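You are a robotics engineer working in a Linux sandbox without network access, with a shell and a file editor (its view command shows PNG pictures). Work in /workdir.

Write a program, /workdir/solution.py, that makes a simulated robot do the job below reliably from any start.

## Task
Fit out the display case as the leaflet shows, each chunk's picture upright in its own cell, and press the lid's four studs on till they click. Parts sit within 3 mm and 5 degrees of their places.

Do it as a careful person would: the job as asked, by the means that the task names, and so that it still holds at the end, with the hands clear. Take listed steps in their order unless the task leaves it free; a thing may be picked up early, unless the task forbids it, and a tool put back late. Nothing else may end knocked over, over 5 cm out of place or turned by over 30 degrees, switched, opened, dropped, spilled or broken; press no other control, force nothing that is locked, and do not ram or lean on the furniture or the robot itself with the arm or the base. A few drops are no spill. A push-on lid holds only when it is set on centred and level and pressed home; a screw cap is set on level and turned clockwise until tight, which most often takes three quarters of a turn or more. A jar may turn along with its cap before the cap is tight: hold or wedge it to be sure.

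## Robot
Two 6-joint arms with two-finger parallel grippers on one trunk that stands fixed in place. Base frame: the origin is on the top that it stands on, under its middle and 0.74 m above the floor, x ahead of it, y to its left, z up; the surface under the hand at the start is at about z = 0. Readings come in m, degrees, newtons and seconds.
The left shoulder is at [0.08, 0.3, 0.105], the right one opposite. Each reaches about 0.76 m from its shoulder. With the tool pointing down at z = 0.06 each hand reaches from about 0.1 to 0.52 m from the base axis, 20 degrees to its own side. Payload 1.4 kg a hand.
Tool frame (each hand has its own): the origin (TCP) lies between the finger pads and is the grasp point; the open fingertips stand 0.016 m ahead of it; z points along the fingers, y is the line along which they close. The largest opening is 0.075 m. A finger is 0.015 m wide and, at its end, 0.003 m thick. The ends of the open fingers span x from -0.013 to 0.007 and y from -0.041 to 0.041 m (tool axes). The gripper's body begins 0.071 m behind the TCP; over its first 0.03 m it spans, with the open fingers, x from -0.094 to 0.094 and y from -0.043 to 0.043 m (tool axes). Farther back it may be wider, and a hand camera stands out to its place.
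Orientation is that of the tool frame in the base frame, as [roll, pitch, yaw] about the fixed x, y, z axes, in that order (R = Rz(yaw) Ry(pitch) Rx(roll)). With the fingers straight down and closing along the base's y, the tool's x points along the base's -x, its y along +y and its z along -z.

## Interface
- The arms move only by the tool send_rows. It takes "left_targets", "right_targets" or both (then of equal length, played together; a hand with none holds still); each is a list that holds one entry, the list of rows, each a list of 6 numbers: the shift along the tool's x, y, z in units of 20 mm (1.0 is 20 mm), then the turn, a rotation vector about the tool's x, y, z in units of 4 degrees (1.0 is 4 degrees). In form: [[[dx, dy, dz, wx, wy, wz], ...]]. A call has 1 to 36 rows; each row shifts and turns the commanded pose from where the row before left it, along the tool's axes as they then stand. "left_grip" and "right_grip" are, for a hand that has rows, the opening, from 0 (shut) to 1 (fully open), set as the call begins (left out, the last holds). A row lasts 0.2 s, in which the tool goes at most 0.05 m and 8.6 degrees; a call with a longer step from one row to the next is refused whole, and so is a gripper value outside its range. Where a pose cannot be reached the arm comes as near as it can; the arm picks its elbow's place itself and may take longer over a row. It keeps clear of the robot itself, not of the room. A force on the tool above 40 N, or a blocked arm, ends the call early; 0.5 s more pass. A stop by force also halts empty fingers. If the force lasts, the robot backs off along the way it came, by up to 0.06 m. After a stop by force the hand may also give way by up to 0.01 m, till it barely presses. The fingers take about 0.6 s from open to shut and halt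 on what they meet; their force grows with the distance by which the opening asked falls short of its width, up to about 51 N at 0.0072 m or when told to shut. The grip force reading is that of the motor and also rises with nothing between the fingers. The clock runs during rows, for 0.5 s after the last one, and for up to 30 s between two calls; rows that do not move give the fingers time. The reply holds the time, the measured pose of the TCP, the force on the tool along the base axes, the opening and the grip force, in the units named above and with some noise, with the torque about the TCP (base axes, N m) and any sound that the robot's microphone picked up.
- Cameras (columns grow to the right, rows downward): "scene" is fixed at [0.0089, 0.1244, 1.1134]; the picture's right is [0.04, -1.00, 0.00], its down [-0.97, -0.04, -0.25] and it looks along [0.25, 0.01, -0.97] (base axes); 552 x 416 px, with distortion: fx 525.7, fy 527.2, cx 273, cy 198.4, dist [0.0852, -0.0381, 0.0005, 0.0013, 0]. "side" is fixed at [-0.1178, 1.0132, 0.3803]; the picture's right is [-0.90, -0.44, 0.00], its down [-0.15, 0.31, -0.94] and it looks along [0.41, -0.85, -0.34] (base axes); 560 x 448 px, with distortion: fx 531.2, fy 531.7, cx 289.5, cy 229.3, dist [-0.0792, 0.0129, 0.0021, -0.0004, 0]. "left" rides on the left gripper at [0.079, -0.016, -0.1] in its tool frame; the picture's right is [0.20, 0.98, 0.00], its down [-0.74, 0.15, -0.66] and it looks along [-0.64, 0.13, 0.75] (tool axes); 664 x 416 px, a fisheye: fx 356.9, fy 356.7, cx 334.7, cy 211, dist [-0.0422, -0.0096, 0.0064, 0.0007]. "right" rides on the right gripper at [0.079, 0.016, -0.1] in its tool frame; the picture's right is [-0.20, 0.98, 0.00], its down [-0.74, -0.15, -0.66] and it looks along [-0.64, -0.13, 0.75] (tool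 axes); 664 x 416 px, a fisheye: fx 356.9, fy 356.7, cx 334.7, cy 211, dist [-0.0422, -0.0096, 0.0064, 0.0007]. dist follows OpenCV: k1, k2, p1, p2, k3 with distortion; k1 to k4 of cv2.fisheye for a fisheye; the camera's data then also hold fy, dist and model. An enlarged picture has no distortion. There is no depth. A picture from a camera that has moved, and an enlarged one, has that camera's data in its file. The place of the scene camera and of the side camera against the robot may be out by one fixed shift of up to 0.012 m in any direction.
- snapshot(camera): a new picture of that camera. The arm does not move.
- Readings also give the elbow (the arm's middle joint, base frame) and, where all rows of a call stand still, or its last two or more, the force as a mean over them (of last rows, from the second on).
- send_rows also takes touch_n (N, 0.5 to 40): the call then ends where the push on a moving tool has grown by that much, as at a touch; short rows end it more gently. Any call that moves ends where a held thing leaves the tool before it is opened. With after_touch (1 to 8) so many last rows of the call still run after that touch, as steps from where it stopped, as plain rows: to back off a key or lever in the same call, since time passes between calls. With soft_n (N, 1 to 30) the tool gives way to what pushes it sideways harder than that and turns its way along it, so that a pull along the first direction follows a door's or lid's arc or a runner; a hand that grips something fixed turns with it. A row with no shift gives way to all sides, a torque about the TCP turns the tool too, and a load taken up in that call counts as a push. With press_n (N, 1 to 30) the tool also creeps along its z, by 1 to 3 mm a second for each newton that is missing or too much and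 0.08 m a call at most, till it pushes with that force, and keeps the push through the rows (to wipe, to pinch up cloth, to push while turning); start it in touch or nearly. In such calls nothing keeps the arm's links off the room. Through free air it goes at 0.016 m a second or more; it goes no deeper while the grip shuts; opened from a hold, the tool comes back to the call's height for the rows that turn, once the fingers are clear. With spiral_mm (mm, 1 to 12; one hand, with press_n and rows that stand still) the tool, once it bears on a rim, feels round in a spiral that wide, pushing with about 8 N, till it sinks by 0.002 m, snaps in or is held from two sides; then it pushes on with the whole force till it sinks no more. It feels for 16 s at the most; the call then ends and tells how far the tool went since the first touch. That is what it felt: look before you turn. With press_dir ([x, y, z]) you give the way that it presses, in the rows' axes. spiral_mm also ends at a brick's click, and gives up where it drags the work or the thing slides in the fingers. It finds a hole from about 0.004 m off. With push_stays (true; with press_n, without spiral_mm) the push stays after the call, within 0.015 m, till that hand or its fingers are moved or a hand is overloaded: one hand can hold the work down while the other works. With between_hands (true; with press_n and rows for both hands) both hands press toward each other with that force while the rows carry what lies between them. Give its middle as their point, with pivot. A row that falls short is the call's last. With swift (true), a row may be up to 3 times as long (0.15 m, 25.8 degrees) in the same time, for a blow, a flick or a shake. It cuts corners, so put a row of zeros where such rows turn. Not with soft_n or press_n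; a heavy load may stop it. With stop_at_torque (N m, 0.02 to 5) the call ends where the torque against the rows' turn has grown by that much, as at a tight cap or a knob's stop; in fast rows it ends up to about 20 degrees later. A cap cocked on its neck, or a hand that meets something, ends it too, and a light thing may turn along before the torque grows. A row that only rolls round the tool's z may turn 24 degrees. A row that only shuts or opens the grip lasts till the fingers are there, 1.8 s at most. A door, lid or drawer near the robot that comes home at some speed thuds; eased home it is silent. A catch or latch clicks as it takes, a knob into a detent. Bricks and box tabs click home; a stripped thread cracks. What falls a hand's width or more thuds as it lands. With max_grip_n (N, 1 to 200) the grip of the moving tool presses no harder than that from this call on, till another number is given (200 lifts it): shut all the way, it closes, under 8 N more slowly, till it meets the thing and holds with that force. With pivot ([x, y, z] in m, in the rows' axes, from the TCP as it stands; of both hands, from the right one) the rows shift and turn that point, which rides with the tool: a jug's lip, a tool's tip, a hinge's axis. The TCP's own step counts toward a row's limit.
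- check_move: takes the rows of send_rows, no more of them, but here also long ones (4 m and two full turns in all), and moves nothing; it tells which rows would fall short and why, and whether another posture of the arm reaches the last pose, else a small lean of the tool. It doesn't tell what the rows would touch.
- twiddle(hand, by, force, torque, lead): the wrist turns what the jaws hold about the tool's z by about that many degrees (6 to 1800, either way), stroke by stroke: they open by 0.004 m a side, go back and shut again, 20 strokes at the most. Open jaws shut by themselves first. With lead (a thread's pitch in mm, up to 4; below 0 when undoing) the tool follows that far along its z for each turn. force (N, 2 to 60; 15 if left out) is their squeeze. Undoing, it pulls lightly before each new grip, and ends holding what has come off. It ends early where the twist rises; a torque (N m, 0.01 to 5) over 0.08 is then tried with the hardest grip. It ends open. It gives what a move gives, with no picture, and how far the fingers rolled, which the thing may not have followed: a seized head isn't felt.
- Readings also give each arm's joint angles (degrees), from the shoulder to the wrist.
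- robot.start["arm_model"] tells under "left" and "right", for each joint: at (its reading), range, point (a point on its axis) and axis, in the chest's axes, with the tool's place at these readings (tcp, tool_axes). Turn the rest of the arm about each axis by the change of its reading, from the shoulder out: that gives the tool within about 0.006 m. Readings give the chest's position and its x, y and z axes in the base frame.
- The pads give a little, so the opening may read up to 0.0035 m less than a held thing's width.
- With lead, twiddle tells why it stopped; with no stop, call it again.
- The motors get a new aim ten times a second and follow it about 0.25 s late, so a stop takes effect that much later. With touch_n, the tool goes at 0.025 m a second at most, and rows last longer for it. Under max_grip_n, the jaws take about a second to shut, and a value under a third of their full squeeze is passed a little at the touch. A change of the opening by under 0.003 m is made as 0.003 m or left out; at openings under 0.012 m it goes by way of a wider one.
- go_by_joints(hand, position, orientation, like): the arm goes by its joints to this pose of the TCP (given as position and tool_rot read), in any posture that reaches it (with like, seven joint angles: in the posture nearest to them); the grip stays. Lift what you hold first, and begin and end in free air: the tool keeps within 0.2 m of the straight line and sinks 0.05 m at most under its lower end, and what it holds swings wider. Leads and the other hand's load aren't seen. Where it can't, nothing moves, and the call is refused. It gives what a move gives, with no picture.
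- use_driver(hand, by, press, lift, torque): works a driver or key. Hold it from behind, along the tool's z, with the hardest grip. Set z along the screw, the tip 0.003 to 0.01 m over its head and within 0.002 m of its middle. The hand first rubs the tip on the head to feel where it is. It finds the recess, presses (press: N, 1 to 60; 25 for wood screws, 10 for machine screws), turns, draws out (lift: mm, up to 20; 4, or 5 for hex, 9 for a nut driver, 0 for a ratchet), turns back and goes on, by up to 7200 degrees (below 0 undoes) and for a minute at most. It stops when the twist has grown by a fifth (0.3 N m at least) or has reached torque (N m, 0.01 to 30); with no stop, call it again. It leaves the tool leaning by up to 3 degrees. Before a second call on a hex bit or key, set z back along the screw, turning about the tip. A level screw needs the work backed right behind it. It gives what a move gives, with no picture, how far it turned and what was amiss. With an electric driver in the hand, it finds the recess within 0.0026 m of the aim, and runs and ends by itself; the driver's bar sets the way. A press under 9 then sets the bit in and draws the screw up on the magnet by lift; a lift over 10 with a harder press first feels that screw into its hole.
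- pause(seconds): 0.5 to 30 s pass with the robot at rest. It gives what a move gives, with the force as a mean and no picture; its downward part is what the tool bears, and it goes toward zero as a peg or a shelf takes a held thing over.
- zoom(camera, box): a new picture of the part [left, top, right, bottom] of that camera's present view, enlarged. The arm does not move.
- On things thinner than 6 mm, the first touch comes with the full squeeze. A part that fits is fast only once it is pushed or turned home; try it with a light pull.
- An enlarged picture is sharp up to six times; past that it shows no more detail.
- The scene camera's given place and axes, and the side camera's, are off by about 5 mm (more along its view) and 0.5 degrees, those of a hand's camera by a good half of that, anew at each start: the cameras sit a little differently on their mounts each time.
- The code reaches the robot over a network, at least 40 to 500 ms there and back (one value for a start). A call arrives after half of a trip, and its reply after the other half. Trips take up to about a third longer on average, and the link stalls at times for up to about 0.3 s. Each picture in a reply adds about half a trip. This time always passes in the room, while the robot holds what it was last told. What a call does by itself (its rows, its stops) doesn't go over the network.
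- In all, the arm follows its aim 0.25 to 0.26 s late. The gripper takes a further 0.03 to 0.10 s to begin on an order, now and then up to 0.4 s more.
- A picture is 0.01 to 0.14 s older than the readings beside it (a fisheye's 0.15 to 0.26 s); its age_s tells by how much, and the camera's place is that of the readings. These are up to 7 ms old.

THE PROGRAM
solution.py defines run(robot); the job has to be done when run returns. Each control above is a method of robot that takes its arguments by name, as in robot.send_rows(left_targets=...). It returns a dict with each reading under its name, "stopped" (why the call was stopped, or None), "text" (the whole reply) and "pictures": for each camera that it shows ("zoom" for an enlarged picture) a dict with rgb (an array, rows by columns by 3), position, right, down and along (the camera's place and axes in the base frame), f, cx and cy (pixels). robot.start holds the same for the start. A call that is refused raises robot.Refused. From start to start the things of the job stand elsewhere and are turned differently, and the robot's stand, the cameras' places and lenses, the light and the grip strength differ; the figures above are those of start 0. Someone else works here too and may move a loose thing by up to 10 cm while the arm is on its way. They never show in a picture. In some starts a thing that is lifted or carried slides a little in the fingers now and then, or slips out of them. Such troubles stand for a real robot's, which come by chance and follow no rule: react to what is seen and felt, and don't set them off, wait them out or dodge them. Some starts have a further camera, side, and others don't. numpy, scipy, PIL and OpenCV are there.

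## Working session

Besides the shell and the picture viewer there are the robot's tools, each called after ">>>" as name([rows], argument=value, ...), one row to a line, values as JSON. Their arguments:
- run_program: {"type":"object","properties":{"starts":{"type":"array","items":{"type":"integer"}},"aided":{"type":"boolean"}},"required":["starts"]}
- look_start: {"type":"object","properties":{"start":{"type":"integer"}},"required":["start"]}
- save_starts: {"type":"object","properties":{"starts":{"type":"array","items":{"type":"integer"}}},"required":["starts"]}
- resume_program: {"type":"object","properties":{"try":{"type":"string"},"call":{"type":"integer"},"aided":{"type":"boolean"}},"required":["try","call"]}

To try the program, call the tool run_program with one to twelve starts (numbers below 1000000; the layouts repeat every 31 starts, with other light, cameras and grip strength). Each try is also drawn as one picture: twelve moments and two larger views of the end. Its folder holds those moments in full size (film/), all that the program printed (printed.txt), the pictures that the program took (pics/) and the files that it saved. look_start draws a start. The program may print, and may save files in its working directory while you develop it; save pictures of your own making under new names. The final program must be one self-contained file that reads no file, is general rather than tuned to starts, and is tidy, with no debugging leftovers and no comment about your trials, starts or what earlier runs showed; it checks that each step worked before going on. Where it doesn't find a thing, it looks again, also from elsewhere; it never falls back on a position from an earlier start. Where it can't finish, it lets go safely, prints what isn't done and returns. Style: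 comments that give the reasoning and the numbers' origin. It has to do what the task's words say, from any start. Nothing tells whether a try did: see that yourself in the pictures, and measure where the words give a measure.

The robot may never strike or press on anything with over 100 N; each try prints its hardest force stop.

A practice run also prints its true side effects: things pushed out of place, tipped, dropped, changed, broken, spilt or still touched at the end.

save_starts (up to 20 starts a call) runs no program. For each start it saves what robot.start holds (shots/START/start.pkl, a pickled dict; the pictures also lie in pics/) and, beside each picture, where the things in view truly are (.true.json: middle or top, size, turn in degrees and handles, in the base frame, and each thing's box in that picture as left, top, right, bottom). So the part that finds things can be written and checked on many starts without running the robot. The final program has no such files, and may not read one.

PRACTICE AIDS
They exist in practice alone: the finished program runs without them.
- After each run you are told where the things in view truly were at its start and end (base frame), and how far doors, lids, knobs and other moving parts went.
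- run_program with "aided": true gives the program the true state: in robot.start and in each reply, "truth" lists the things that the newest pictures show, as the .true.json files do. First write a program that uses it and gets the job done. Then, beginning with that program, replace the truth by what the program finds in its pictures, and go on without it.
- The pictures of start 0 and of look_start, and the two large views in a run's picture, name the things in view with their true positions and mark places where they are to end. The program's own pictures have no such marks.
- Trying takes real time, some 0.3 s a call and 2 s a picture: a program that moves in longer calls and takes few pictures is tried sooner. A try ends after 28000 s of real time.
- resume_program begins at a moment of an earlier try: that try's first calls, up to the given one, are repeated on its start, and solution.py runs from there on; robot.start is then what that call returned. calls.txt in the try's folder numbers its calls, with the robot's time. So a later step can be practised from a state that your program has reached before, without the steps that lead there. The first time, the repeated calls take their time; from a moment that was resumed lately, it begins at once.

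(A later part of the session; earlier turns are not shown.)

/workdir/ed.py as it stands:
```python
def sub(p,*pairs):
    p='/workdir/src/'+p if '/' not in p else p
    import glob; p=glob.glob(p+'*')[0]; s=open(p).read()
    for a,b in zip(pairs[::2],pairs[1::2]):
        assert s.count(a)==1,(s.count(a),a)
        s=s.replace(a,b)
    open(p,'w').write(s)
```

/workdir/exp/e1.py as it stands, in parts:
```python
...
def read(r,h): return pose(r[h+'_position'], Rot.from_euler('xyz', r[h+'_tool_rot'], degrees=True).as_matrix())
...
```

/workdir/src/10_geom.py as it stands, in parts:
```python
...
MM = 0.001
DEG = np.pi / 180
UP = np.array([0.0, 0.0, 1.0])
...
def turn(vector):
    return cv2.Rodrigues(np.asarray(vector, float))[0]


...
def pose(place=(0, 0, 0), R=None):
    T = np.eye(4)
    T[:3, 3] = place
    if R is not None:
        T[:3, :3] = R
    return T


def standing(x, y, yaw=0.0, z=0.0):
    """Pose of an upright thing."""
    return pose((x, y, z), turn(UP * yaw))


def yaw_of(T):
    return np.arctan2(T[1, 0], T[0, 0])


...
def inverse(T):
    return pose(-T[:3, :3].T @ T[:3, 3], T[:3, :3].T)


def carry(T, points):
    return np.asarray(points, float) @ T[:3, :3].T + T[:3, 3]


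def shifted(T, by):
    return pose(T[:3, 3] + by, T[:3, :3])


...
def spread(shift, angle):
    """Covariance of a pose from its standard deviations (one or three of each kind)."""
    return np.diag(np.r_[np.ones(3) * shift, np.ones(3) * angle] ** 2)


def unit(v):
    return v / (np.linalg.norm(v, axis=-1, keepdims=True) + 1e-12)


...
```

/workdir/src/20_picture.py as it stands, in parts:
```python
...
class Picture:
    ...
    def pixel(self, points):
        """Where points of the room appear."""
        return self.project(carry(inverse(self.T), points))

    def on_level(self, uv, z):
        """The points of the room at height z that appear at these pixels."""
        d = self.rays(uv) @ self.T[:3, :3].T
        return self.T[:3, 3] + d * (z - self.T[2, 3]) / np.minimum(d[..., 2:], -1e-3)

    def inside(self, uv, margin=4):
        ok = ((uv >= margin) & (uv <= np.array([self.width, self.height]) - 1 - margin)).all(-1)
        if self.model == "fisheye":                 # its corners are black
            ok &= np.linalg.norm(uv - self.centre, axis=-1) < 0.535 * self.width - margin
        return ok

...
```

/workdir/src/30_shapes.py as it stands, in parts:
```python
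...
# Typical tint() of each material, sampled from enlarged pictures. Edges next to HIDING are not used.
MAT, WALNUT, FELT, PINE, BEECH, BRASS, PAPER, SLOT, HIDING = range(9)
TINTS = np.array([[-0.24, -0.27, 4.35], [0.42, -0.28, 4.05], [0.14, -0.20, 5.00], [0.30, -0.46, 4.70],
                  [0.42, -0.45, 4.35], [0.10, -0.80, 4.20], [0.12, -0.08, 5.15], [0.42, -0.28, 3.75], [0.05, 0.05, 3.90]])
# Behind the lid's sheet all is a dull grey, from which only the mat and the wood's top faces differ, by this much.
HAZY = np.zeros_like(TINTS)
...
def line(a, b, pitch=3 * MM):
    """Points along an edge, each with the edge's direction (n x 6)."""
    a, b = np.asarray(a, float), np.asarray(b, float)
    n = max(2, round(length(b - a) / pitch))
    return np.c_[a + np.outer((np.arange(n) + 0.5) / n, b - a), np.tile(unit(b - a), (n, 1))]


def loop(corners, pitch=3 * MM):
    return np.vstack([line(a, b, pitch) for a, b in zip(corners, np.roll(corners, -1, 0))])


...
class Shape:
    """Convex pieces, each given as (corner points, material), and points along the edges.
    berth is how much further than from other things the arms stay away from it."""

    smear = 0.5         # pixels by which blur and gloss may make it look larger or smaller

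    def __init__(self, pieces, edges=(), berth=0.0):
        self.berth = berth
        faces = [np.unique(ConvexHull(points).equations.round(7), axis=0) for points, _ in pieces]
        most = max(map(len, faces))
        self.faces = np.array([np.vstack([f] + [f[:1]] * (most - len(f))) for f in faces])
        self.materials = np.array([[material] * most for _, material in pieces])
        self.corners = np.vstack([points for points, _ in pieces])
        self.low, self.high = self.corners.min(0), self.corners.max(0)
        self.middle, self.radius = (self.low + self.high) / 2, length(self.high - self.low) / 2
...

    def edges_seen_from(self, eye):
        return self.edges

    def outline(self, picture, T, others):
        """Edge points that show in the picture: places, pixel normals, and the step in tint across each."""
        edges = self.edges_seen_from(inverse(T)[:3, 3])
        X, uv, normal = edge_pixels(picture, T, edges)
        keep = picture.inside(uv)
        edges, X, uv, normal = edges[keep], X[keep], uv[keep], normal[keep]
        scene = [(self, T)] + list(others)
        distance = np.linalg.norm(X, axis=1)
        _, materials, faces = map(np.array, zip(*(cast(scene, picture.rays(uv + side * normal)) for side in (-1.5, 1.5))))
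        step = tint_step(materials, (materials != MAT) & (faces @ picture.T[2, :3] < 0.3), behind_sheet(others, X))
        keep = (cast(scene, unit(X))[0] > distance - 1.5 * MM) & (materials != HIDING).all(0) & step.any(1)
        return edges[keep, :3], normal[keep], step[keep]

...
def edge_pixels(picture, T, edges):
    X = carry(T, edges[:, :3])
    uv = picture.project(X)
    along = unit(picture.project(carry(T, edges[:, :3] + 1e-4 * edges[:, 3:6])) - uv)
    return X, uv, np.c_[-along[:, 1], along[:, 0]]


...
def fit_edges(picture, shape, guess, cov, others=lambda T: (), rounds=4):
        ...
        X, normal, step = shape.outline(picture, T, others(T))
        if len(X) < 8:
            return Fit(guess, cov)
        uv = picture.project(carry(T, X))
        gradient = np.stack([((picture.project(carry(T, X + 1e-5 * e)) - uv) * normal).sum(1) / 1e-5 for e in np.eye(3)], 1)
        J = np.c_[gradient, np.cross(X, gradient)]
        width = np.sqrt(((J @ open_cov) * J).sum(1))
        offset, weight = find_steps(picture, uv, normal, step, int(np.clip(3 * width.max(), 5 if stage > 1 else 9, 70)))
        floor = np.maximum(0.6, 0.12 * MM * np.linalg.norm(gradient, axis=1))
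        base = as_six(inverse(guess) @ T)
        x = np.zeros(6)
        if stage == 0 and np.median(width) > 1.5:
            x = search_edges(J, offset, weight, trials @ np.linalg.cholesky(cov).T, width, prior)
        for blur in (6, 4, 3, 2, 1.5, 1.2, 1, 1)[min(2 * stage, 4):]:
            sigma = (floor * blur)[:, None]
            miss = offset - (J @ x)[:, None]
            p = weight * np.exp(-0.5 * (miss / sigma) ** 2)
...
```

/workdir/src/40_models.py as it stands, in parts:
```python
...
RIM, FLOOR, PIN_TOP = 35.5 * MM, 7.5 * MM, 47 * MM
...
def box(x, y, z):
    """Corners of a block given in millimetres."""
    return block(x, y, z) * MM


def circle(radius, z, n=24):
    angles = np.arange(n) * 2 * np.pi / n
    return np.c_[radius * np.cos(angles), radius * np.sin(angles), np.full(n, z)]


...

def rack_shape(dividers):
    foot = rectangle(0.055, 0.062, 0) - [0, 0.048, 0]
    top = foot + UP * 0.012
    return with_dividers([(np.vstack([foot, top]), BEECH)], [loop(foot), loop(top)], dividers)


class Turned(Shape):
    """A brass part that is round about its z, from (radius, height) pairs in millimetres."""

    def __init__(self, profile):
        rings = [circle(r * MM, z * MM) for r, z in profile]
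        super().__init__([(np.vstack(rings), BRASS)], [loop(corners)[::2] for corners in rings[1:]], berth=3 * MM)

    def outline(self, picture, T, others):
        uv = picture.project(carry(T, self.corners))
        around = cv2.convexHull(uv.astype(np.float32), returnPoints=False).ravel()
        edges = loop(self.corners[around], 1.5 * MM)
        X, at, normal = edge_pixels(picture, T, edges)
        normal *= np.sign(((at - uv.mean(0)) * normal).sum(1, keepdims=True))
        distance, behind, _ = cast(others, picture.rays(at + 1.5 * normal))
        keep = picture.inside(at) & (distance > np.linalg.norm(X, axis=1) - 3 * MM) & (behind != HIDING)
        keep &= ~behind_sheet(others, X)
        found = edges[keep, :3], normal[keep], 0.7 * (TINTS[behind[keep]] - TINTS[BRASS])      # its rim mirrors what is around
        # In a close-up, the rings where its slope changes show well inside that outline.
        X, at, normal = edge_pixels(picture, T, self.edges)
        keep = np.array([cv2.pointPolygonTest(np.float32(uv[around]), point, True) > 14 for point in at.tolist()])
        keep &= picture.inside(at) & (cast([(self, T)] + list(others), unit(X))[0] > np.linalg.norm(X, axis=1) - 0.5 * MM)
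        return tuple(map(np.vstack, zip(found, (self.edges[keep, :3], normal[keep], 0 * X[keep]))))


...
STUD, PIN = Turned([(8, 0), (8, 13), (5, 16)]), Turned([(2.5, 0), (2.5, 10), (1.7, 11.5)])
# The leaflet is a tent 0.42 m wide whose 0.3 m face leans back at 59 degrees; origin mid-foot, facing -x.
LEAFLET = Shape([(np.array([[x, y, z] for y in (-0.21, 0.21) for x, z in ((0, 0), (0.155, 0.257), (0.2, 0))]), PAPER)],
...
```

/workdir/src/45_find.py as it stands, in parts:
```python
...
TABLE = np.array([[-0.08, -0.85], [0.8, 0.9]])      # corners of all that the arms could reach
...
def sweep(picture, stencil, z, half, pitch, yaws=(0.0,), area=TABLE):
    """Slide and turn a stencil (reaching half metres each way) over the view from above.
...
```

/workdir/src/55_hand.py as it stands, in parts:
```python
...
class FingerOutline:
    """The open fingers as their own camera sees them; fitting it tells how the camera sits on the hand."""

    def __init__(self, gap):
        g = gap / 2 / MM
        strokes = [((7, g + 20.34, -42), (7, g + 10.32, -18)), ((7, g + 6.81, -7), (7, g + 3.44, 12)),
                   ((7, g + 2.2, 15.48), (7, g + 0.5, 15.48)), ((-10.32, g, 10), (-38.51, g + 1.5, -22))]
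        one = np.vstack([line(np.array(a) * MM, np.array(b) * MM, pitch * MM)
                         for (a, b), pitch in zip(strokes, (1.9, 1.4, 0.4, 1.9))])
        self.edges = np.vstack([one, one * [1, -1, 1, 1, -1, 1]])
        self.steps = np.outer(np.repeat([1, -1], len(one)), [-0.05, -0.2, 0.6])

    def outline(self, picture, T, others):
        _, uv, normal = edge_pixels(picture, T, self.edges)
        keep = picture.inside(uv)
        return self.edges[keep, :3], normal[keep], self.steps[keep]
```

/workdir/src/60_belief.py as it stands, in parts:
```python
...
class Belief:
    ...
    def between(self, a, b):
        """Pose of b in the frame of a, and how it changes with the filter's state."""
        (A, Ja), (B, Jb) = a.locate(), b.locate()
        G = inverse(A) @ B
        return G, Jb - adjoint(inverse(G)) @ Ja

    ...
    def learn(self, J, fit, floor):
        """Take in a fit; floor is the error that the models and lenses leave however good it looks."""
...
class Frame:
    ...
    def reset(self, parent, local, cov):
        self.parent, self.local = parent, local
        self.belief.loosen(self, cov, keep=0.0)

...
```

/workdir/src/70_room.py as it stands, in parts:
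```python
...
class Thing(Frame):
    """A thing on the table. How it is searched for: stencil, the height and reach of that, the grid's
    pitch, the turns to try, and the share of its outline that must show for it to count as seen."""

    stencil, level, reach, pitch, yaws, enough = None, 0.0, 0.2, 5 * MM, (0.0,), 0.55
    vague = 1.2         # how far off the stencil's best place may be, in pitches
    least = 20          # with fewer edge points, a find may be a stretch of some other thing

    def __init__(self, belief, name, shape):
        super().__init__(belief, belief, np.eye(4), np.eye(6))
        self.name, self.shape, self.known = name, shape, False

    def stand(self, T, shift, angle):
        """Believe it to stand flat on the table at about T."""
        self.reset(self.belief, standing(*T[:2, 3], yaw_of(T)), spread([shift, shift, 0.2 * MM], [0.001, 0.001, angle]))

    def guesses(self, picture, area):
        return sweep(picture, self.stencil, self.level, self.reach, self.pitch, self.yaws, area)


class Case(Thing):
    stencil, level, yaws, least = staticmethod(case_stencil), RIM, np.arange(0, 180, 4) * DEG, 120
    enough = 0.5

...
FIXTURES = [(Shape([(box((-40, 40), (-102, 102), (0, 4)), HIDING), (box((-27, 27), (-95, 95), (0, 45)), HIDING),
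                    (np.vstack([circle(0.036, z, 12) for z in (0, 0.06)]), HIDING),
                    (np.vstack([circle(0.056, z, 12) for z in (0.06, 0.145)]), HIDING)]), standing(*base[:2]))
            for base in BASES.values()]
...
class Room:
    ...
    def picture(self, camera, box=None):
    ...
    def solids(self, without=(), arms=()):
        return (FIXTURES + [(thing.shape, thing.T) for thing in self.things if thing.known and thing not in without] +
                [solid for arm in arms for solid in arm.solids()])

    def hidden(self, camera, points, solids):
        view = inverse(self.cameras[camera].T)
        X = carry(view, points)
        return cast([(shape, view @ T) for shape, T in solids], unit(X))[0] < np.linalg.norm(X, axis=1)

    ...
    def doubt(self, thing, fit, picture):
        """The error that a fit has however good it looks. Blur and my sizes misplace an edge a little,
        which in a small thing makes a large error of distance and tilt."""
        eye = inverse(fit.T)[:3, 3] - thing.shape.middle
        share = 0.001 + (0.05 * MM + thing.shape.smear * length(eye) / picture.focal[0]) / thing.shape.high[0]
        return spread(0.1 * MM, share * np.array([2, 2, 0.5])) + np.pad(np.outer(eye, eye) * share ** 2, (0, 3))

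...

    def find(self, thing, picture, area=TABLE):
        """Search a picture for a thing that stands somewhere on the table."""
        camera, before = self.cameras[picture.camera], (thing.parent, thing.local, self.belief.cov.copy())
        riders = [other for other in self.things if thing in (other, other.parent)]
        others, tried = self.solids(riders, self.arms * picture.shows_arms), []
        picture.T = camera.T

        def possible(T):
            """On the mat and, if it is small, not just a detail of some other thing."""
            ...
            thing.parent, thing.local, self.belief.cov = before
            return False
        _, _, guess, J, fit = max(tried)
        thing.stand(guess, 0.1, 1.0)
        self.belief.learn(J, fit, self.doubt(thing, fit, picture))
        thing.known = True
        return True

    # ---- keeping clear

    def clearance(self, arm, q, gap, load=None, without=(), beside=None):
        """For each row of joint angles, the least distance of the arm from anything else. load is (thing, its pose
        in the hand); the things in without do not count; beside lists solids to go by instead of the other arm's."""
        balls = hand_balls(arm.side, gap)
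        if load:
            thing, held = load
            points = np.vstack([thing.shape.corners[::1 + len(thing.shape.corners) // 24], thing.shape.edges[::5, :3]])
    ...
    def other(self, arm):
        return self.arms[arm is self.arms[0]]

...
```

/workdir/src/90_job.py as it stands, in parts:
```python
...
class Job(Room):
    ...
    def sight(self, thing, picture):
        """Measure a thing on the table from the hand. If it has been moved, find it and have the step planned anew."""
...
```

>>> run_program(starts=[22,21,28,27])

```text
start 22: the program ran to its end; ended at 932 s after 344 calls; force stops 0; side effects: none; picture: runs/024_start22/film.png
truly, at the start (base frame, m): display case middle [0.233, -0.118, 0.024], turned 107.0 degrees; long divider middle [0.32, 0.235, 0.019], turned -90.0 degrees; short divider middle [0.224, 0.235, 0.019], turned -90.0 degrees; short divider middle [0.256, 0.235, 0.019], turned -90.0 degrees; short divider middle [0.288, 0.235, 0.019], turned -90.0 degrees; red painted chunk middle [0.319, -0.649, 0.01], turned -67.0 degrees; yellow painted chunk middle [0.169, -0.488, 0.01], turned 144.0 degrees; blue painted chunk middle [0.187, -0.642, 0.01], turned -128.0 degrees; pink painted chunk middle [0.3, -0.463, 0.01], turned 2.0 degrees; green painted chunk middle [0.52, -0.304, 0.01], turned -99.0 degrees; black painted chunk middle [0.403, -0.263, 0.01], turned -121.0 degrees; orange painted chunk middle [0.323, -0.4, 0.01], turned 0.0 degrees; purple painted chunk middle [0.407, -0.1, 0.01], turned -45.0 degrees; clear lid middle [0.506, -0.544, 0.012], turned 122.0 degrees; press stud middle [0.087, 0.103, 0.008], turned 179.0 degrees; press stud middle [0.577, 0.275, 0.008], turned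 -14.0 degrees
truly, at the end (base frame, m): display case middle [0.233, -0.119, 0.024], turned 107.0 degrees; long divider middle [0.233, -0.119, 0.022], turned -73.0 degrees; short divider middle [0.222, 0.235, 0.019], turned -90.0 degrees; short divider middle [0.253, -0.184, 0.022], turned -164.0 degrees; short divider middle [0.233, -0.119, 0.022], turned -163.0 degrees; red painted chunk middle [0.319, -0.649, 0.01], turned -67.0 degrees; yellow painted chunk middle [0.169, -0.488, 0.01], turned 144.0 degrees; blue painted chunk middle [0.187, -0.642, 0.01], turned -128.0 degrees; pink painted chunk middle [0.3, -0.463, 0.01], turned 2.0 degrees; green painted chunk middle [0.52, -0.304, 0.01], turned -99.0 degrees; black painted chunk middle [0.403, -0.263, 0.01], turned -121.0 degrees; orange painted chunk middle [0.323, -0.4, 0.01], turned 0.0 degrees; purple painted chunk middle [0.407, -0.1, 0.01], turned -45.0 degrees; clear lid middle [0.506, -0.544, 0.012], turned 122.0 degrees; press stud middle [0.087, 0.103, 0.008], turned 179.0 degrees; press stud middle [0.577, 0.275, 0.008], turned -14.0 degrees

start 21: the program ran to its end; ended at 689 s after 256 calls; force stops 0; side effects: none; picture: runs/024_start21/film.png
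truly, at the start (base frame, m): display case middle [0.35, 0.204, 0.024], turned -92.0 degrees; long divider middle [0.393, 0.543, 0.019], turned -88.0 degrees; short divider middle [0.297, 0.539, 0.019], turned -88.0 degrees; short divider middle [0.329, 0.54, 0.019], turned -88.0 degrees; short divider middle [0.361, 0.542, 0.019], turned -88.0 degrees; red painted chunk middle [0.172, -0.129, 0.01], turned -131.0 degrees; yellow painted chunk middle [0.142, 0.211, 0.01], turned -62.0 degrees; blue painted chunk middle [0.288, -0.194, 0.01], turned -143.0 degrees; pink painted chunk middle [0.105, 0.088, 0.01], turned -15.0 degrees; green painted chunk middle [0.455, 0.019, 0.01], turned 158.0 degrees; black painted chunk middle [0.358, -0.122, 0.01], turned -55.0 degrees; orange painted chunk middle [0.293, -0.019, 0.01], turned -67.0 degrees; purple painted chunk middle [0.231, 0.253, 0.01], turned -163.0 degrees; clear lid middle [0.528, -0.184, 0.012], turned -114.0 degrees; press stud middle [0.197, 0.352, 0.008], turned -89.0 degrees; press stud middle [0.457, 0.424, 0.008], turned 108.0 degrees
truly, at the end (base frame, m): display case middle [0.349, 0.204, 0.024], turned -92.0 degrees; long divider middle [0.349, 0.204, 0.022], turned -92.0 degrees; short divider middle [0.297, 0.539, 0.019], turned -88.0 degrees; short divider middle [0.351, 0.272, 0.022], turned 178.0 degrees; short divider middle [0.349, 0.204, 0.022], turned 178.0 degrees; red painted chunk middle [0.172, -0.129, 0.01], turned -131.0 degrees; yellow painted chunk middle [0.142, 0.211, 0.01], turned -62.0 degrees; blue painted chunk middle [0.288, -0.194, 0.01], turned -143.0 degrees; pink painted chunk middle [0.105, 0.088, 0.01], turned -15.0 degrees; green painted chunk middle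 [0.455, 0.019, 0.01], turned 158.0 degrees; black painted chunk middle [0.358, -0.122, 0.01], turned -55.0 degrees; orange painted chunk middle [0.293, -0.019, 0.01], turned -67.0 degrees; purple painted chunk middle [0.231, 0.253, 0.01], turned -163.0 degrees; clear lid middle [0.528, -0.184, 0.012], turned -114.0 degrees; press stud middle [0.197, 0.352, 0.008], turned -89.0 degrees; press stud middle [0.457, 0.424, 0.008], turned 108.0 degrees

start 28: the program ran to its end; ended at 793 s after 273 calls; force stops 0; side effects: none; picture: runs/024_start28/film.png
truly, at the start (base frame, m): display case middle [0.338, 0.2, 0.024], turned -90.0 degrees; long divider middle [0.318, 0.584, 0.019], turned -67.0 degrees; short divider middle [0.23, 0.546, 0.019], turned -67.0 degrees; short divider middle [0.26, 0.559, 0.019], turned -67.0 degrees; short divider middle [0.289, 0.572, 0.019], turned -67.0 degrees; red painted chunk middle [0.132, 0.081, 0.01], turned -36.0 degrees; yellow painted chunk middle [0.268, -0.153, 0.01], turned -120.0 degrees; blue painted chunk middle [0.338, 0.0, 0.01], turned 75.0 degrees; pink painted chunk middle [0.227, 0.299, 0.01], turned 21.0 degrees; green painted chunk middle [0.436, -0.175, 0.01], turned -94.0 degrees; black painted chunk middle [0.101, -0.179, 0.01], turned 73.0 degrees; orange painted chunk middle [0.299, -0.085, 0.01], turned 79.0 degrees; purple painted chunk middle [0.484, 0.103, 0.01], turned 40.0 degrees; clear lid middle [0.576, -0.123, 0.012], turned -92.0 degrees; press stud middle [0.444, 0.364, 0.008], turned 68.0 degrees; press stud middle [0.287, 0.412, 0.008], turned 53.0 degrees
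truly, at the end (base frame, m): display case middle [0.338, 0.201, 0.024], turned -90.0 degrees; long divider middle [0.338, 0.201, 0.022], turned -90.0 degrees; short divider middle [0.232, 0.546, 0.019], turned -66.0 degrees; short divider middle [0.338, 0.269, 0.022], turned -179.0 degrees; short divider middle [0.338, 0.201, 0.022], turned -180.0 degrees; red painted chunk middle [0.132, 0.081, 0.01], turned -36.0 degrees; yellow painted chunk middle [0.268, -0.153, 0.01], turned -120.0 degrees; blue painted chunk middle [0.338, 0.0, 0.01], turned 75.0 degrees; pink painted chunk middle [0.227, 0.299, 0.01], turned 21.0 degrees; green painted chunk middle [0.436, -0.175, 0.01], turned -94.0 degrees; black painted chunk middle [0.101, -0.179, 0.01], turned 73.0 degrees; orange painted chunk middle [0.299, -0.085, 0.01], turned 79.0 degrees; purple painted chunk middle [0.484, 0.103, 0.01], turned 40.0 degrees; clear lid middle [0.576, -0.123, 0.012], turned -92.0 degrees; press stud middle [0.444, 0.364, 0.008], turned 68.0 degrees; press stud middle [0.287, 0.412, 0.008], turned 53.0 degrees

start 27: the program ran to its end; ended at 882 s after 316 calls; force stops 0; side effects: none; picture: runs/024_start27/film.png
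truly, at the start (base frame, m): display case middle [0.306, 0.116, 0.024], turned 9.0 degrees; long divider middle [0.319, 0.394, 0.019], turned -73.0 degrees; short divider middle [0.227, 0.366, 0.019], turned -73.0 degrees; short divider middle [0.257, 0.375, 0.019], turned -73.0 degrees; short divider middle [0.288, 0.385, 0.019], turned -73.0 degrees; red painted chunk middle [0.252, -0.109, 0.01], turned 163.0 degrees; yellow painted chunk middle [0.398, -0.308, 0.01], turned -171.0 degrees; blue painted chunk middle [0.207, -0.034, 0.01], turned -84.0 degrees; pink painted chunk middle [0.438, -0.084, 0.01], turned -162.0 degrees; green painted chunk middle [0.084, -0.121, 0.01], turned -147.0 degrees; black painted chunk middle [0.156, -0.269, 0.01], turned 151.0 degrees; orange painted chunk middle [0.194, -0.205, 0.01], turned -105.0 degrees; purple painted chunk middle [0.346, -0.138, 0.01], turned 123.0 degrees; clear lid middle [0.56, -0.318, 0.012], turned -72.0 degrees; press stud middle [0.464, 0.607, 0.008], turned -94.0 degrees; press stud middle [0.389, 0.431, 0.008], turned 51.0 degrees
truly, at the end (base frame, m): display case middle [0.321, 0.097, 0.024], turned 11.0 degrees; long divider middle [0.321, 0.097, 0.022], turned 11.0 degrees; short divider middle [0.227, 0.366, 0.019], turned -73.0 degrees; short divider middle [0.255, 0.084, 0.022], turned -79.0 degrees; short divider middle [0.321, 0.097, 0.022], turned -79.0 degrees; red painted chunk middle [0.252, -0.109, 0.01], turned 163.0 degrees; yellow painted chunk middle [0.398, -0.308, 0.01], turned -171.0 degrees; blue painted chunk middle [0.207, -0.034, 0.01], turned -84.0 degrees; pink painted chunk middle [0.438, -0.084, 0.01], turned -162.0 degrees; green painted chunk middle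 [0.084, -0.121, 0.01], turned -147.0 degrees; black painted chunk middle [0.156, -0.269, 0.01], turned 151.0 degrees; orange painted chunk middle [0.194, -0.205, 0.01], turned -105.0 degrees; purple painted chunk middle [0.346, -0.138, 0.01], turned 123.0 degrees; clear lid middle [0.56, -0.318, 0.012], turned -72.0 degrees; press stud middle [0.464, 0.607, 0.008], turned -94.0 degrees; press stud middle [0.389, 0.431, 0.008], turned 51.0 degrees
```

```bash
cd /workdir && for d in runs/024*; do echo == $d; grep "TRY\|SETB\|Error" $d/log.txt | sed 's/  */ /g; s/\[ /[/g; s/ divider//' | cut -d' ' -f5- | python -c "
import sys,re
for l in sys.stdin:
    v=re.findall(r'\[([^]]*)\]',l)
    print(l.split('[')[0].strip(), *['(%s %s z%s p%s)'%tuple(x.split()[i] for i in (0,1,2,4)) for x in v[1:]] if 'False' in l else '', l.split(']')[-1].strip() if ' N ' in l else '')
"; done
```

```text
== runs/024_start21
long N True near 1.0 radial 0.3
long F True 
long O True 
long N True near 1.0 radial 0.3
long F True 
long O False (-0.9 0.5 z23.4 p0.1) (0.1 0.6 z17.8 p0.1) 
short 1 N False (0.1 0.4 z26.8 p6.) (0.5 -0.8 z19.8 p0.4) (0.4 -0.2 z14.4 p0.2) near -1.0 radial -1.0
short 1 F True 
short 1 O True 
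short 1 N True near -1.0 radial -1.0
short 1 F True 
short 1 O True 
short 2 N True near -1.0 radial -1.0
short 2 F True 
short 2 O False (1. -1. z24.2 p-0.1) (1.1 -1. z24.4 p-0.1) 
short 2 N True near -1.0 radial -1.0
short 2 F True 
2 O True 
== runs/024_start22
long N True near -1.0 radial 1.0
long F False (-1.6 -0.5 z26.2 p-2.7) (1. -1.1 z22.8 p-0.8) (1.4 -0.7 z16.3 p-0.7) 
long O False (3.3 0.1 z24.3 p-0.7) (3.7 0.6 z17.8 p-0.9) 
long N True near -1.0 radial 1.0
long F True 
long O False (3. 0. z23.1 p-0.7) (3.4 0.4 z16.6 p-0.9) 
the long did not go down into its seat 
short 1 N True near -1.0 radial -0.9
short 1 F True 
short 1 O True 
short 1 N True near -1.0 radial -0.9
short 1 F True 
short 1 O True 
short 2 N True near -1.0 radial -1.0
short 2 F True 
2 O True 
2 N True near -1.0 radial -1.0
2 F True 
2 O True 
== runs/024_start27
long N True near -1.0 radial 0.7
long F True 
long O True 
long N True near -1.0 radial 0.7
long F False (1.2 -0.7 z27. p-3.7) (2.5 0.1 z25.7 p-1.6) (2.7 0.3 z25.7 p-1.2) 
long O True 
short 1 N True near 1.0 radial 0.7
short 1 F True 
short 1 O True 
short 1 N True near 1.0 radial 0.7
short 1 F False (0.5 -1. z26. p6.) (0.9 -0.3 z23.7 p0.2) (1.2 -0.3 z22.4 p-0.1) 
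short 1 O False (-0.5 -0.6 z25.2 p0.1) (-0.3 -0.6 z24.9 p0.3) 
short 2 N True near 1.0 radial 0.9
2 F True 
2 O True 
2 N True near 1.0 radial 0.9
2 F True 
2 O True 
== runs/024_start28
long N True near -1.0 radial 0.3
long F True 
long O True 
long N True near -1.0 radial 0.3
long F True 
long O True 
short 1 N True near -1.0 radial -0.9
short 1 F True 
short 1 O True 
short 1 N True near -1.0 radial -0.9
short 1 F True 
short 1 O True 
short 2 N True near -1.0 radial -1.0
short 2 F True 
short 2 O True 
short 2 N True near -1.0 radial -1.0
2 F True 
2 O True 
```

```bash
cd /workdir && cp -r src src_bak24 && python - <<'E'
from ed import sub
# shapes
sub('30','MAT, WALNUT, FELT, PINE, BEECH, BRASS, PAPER, SLOT, HIDING = range(9)','MAT, WALNUT, FELT, PINE, BEECH, BRASS, PAPER, SLOT, STONE, HIDING = range(10)',
'''[0.42, -0.28, 3.75], [0.05, 0.05, 3.90]])''','''[0.42, -0.28, 3.75],
                  [0.14, -0.12, 4.90], [0.05, 0.05, 3.90]])''',
'''look larger or smaller
''','''look larger or smaller
    roughness = 0.12 * MM       # how far its true edges may lie from mine
''','np.maximum(0.6, 0.12 * MM * np','np.maximum(0.6, shape.roughness * np',
'''    def edges_seen_from(self, eye):
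        return self.edges

''','','''        edges = self.edges_seen_from(inverse(T)[:3, 3])
        X, uv, normal = edge_pixels(picture, T, edges)
        keep = picture.inside(uv)
        edges, X, uv, normal = edges[keep]''','''        X, uv, normal = edge_pixels(picture, T, self.edges)
        keep = picture.inside(uv)
        edges, X, uv, normal = self.edges[keep]''')
sub('55','''on the hand."""

''','''on the hand."""

    roughness = Shape.roughness

''')
sub('40','''def rack_shape(''','''def flat_divider_shape(notched_edge, *ends):
    """A slat as it shows when it lies flat, with notches cut half way in from the edge at that height (mm)."""
    teeth = list(zip(ends[::2], ends[1::2]))
    profile = [corner for a, b in teeth for corner in ((a, 14), (a, notched_edge), (b, notched_edge), (b, 14))]
    profile += [(ends[-1], 28 - notched_edge), (ends[0], 28 - notched_edge)]
    faces = [np.insert(profile, 1, y, axis=1) * MM for y in (-3, 3)]
    edges = [line(a, b, 4 * MM if a[2] == b[2] else 1.2 * MM) for face in faces for a, b in zip(face, np.roll(face, 1, 0))]
    pieces = [box(tooth, (-3, 3), (0, 28)) for tooth in teeth] + [box((ends[0], ends[-1]), (-3, 3), (14, 28 - notched_edge))]
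    return Shape([(points, PINE) for points in pieces], edges)


def rack_shape(''','''    """A brass part that is round about its z, from (radius, height) pairs in millimetres."""

    def __init__(self, profile):
        rings = [circle(r * MM, z * MM) for r, z in profile]
        super().__init__([(np.vstack(rings), BRASS)], [loop(corners)[::2] for corners in rings[1:]], berth=3 * MM)
''','''    """A part that is round about its z, from (radius, height) pairs in millimetres."""

    def __init__(self, profile, material=BRASS, roughness=Shape.roughness):
        rings = [circle(r * MM, z * MM) for r, z in profile]
        super().__init__([(np.vstack(rings), material)], [loop(corners)[::2] for corners in rings], berth=3 * MM)
        self.material, self.roughness = material, roughness
''','0.7 * (TINTS[behind[keep]] - TINTS[BRASS])      # its rim mirrors what is around','0.7 * (TINTS[behind[keep]] - TINTS[self.material])    # its rim mirrors what is around',
'''# The leaflet is a tent''','''LUMP = Turned([(16.5, 0), (16.5, 19)], STONE, 1.3 * MM)        # a chunk whose picture does not show
# The leaflet is a tent''')
# room
sub('70','''    least = 20          # with fewer edge points, a find may be a stretch of some other thing
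''','''    least = 20          # with fewer edge points, a find may be a stretch of some other thing
    lie, handled = None, False      # once it has been handled, it may lie in any way and on anything
''','''    def stand(self, T, shift, angle):
        """Believe it to stand flat on the table at about T."""
        self.reset(self.belief, standing(*T[:2, 3], yaw_of(T)), spread([shift, shift, 0.2 * MM], [0.001, 0.001, angle]))
''','''    def rest_at(self, T, shift, angle, lie=None):
        """Believe it to rest at about T. If that is on the mat, its height and lean are certain."""
        raised = carry(T, self.shape.corners)[:, 2].min() > MM or np.abs(T[2, :3]).max() < np.cos(DEG)
        height, lean = (2 * MM, 3 * DEG) if raised else (0.2 * MM, 0.001)
        self.reset(self.belief, T, in_own_axes(T, spread([shift, shift, height], [lean, lean, angle])))
''','''        return sweep(picture, self.stencil, self.level, self.reach, self.pitch, self.yaws, area)

''','''        return sweep(picture, self.stencil, self.level, self.reach, self.pitch, self.yaws, area)

    def surroundings(self, far=0.15):
        return self.T[:2, 3] + np.array([[-1], [1]]) * (far + self.reach)

''')
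s=open('src/70_room.py').read(); a=s.index('    def find(self'); b=s.index('    # ---- keeping clear')
s=s[:a]+'''    def let_down(self, thing, T):
        """The pose in which a thing, let down level from over T, comes to rest on what is under it."""
        middle, level = carry(T, thing.shape.middle) * [1, 1, 0], np.arange(0, 0.06, 0.5 * MM)
        foot = (thing.shape.spread_points(0.85) - thing.shape.middle) @ T[:3, :3].T * [1, 1, 0]
        columns, heights = middle + foot[:, None] + level[:, None] * UP, np.zeros(len(foot))
        for shape, place in self.solids([thing])[len(FIXTURES):]:
            heights = np.maximum(heights, (level * (shape.clearance(place, columns) <= 0)).max(1))
        steepest = 0.6 if thing.shape.radius > 0.05 else 0
        *slope, height = linprog([0, 0, 1], -(foot + UP), -heights, bounds=[(-steepest, steepest)] * 2 + [(0, 1)]).x
        return pose(middle + height * UP, turn(np.arctan([slope[1], -slope[0], 0]))) @ shifted(T, -middle)

    def guesses(self, thing, picture, area):
        """Poses at which a picture may show a thing, each with the way it would lie and how vague its turn is."""
        others = self.solids([other for other in self.things if thing in (other, other.parent)], self.arms * picture.shows_arms)

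        def stands_free(T):     # a small thing may be just a detail of some other thing
            behind = picture.on_level(picture.pixel(carry(T, [thing.shape.middle])), 5 * MM)
            return self.on_mat(T) and (thing.shape.radius > 0.05 or not self.hidden(picture.camera, behind, others)[0])

        for T in itertools.islice(filter(stands_free, thing.guesses(picture, area)), 6):
            yield T, thing.upright, 3 * DEG
        for T, lie, vague in thing.fallen_guesses(picture, area, self.alike(thing)) if thing.handled else ():
            thing.shape, sight, rests = lie.shape, picture.T[:3, 3] - carry(T, lie.shape.middle), []
            for height in 0, RIM:       # further along the line of sight, it would lie on top of something
                for _ in range(2):
                    rest = self.let_down(thing, shifted(T, sight * [1, 1, 0] * height / sight[2]))
                    height = (carry(rest, lie.shape.middle) - carry(T, lie.shape.middle))[2]
                rests.append(rest)
            for k, rest in enumerate([T] + rests):
                if all(np.abs(rest - earlier).max() > 0.006 for earlier in ([T] + rests)[:k]) and self.has_room(thing, rest):
                    yield rest, lie, vague

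    def on_mat(self, T):
        return ((T[:2, 3] > self.mat[0]) & (T[:2, 3] < self.mat[1] + 0.03)).all()

    def has_room(self, thing, T):
        points = carry(T, thing.shape.spread_points(0.6))
        return self.on_mat(T) and all(shape.clearance(place, points).min() > -MM
                                      for shape, place in self.solids([thing])[len(FIXTURES):])

    def find(self, thing, picture, area=TABLE):
        """Search a picture for a thing that lies somewhere on the table."""
        camera, tried = self.cameras[picture.camera], []
        before, picture.T = (thing.parent, thing.local, thing.lie, thing.shape, self.belief.cov.copy()), camera.T
        for guess, lie, vague in list(self.guesses(thing, picture, area)):
            thing.rest_at(guess, 0.1, 1.0, lie)
            G, J = self.belief.between(camera, thing)
            ray = unit(inverse(G)[:3, 3])       # the guess tells the direction in which it lies, and its turn
            told = np.pad(np.eye(3) - np.outer(ray, ray), (0, 3)) / (thing.vague * thing.pitch) ** 2
            told[3:, 3:] = np.outer(guess[2, :3], guess[2, :3]) / vague ** 2
            fit = self.fit(thing, picture, np.linalg.inv(np.linalg.inv(J @ self.belief.cov @ J.T) + told))
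            tried.append((fit.share * (fit.count >= thing.least) * self.on_mat(camera.T @ fit.T), len(tried), guess, lie, J, fit))
            if len(tried) % 2 == 0 and max(tried)[0] > thing.enough + 0.15 and not thing.handled:
                break
        if not tried or max(tried)[0] < thing.enough:
            thing.parent, thing.local, thing.lie, thing.shape, self.belief.cov = before
            return False
        _, _, guess, lie, J, fit = max(tried)
        thing.rest_at(guess, 0.1, 1.0, lie)
        self.belief.learn(J, fit, self.doubt(thing, fit, picture))
        thing.known = True
        return True

'''+s[b:]
open('src/70_room.py','w').write(s)
E
sed -n 1,22p src/10_geom.py; sed -n 10,80p src/20_picture.py | grep "def \|\"\"\""
```

```text
import contextlib
import copy
import functools
import itertools

import cv2
import numpy as np
from scipy.optimize import least_squares, linear_sum_assignment
from scipy.spatial import ConvexHull

MM = 0.001
DEG = np.pi / 180
UP = np.array([0.0, 0.0, 1.0])


# ---------------------------------------------------------------- poses
# A pose is a 4 x 4 matrix; a small change of one is six numbers, shift then turn.

def turn(vector):
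    return cv2.Rodrigues(np.asarray(vector, float))[0]


    """A picture with its lens. Points are in the camera's frame; T is the camera's pose."""
    def __init__(self, data, camera=None):
    def _bend(self, t):
    def _distort(self, ab):
    def project(self, X):
    def rays(self, uv):
    def pixel(self, points):
        """Where points of the room appear."""
    def on_level(self, uv, z):
        """The points of the room at height z that appear at these pixels."""
    def inside(self, uv, margin=4):
    def sample(self, uv, image=None):
```

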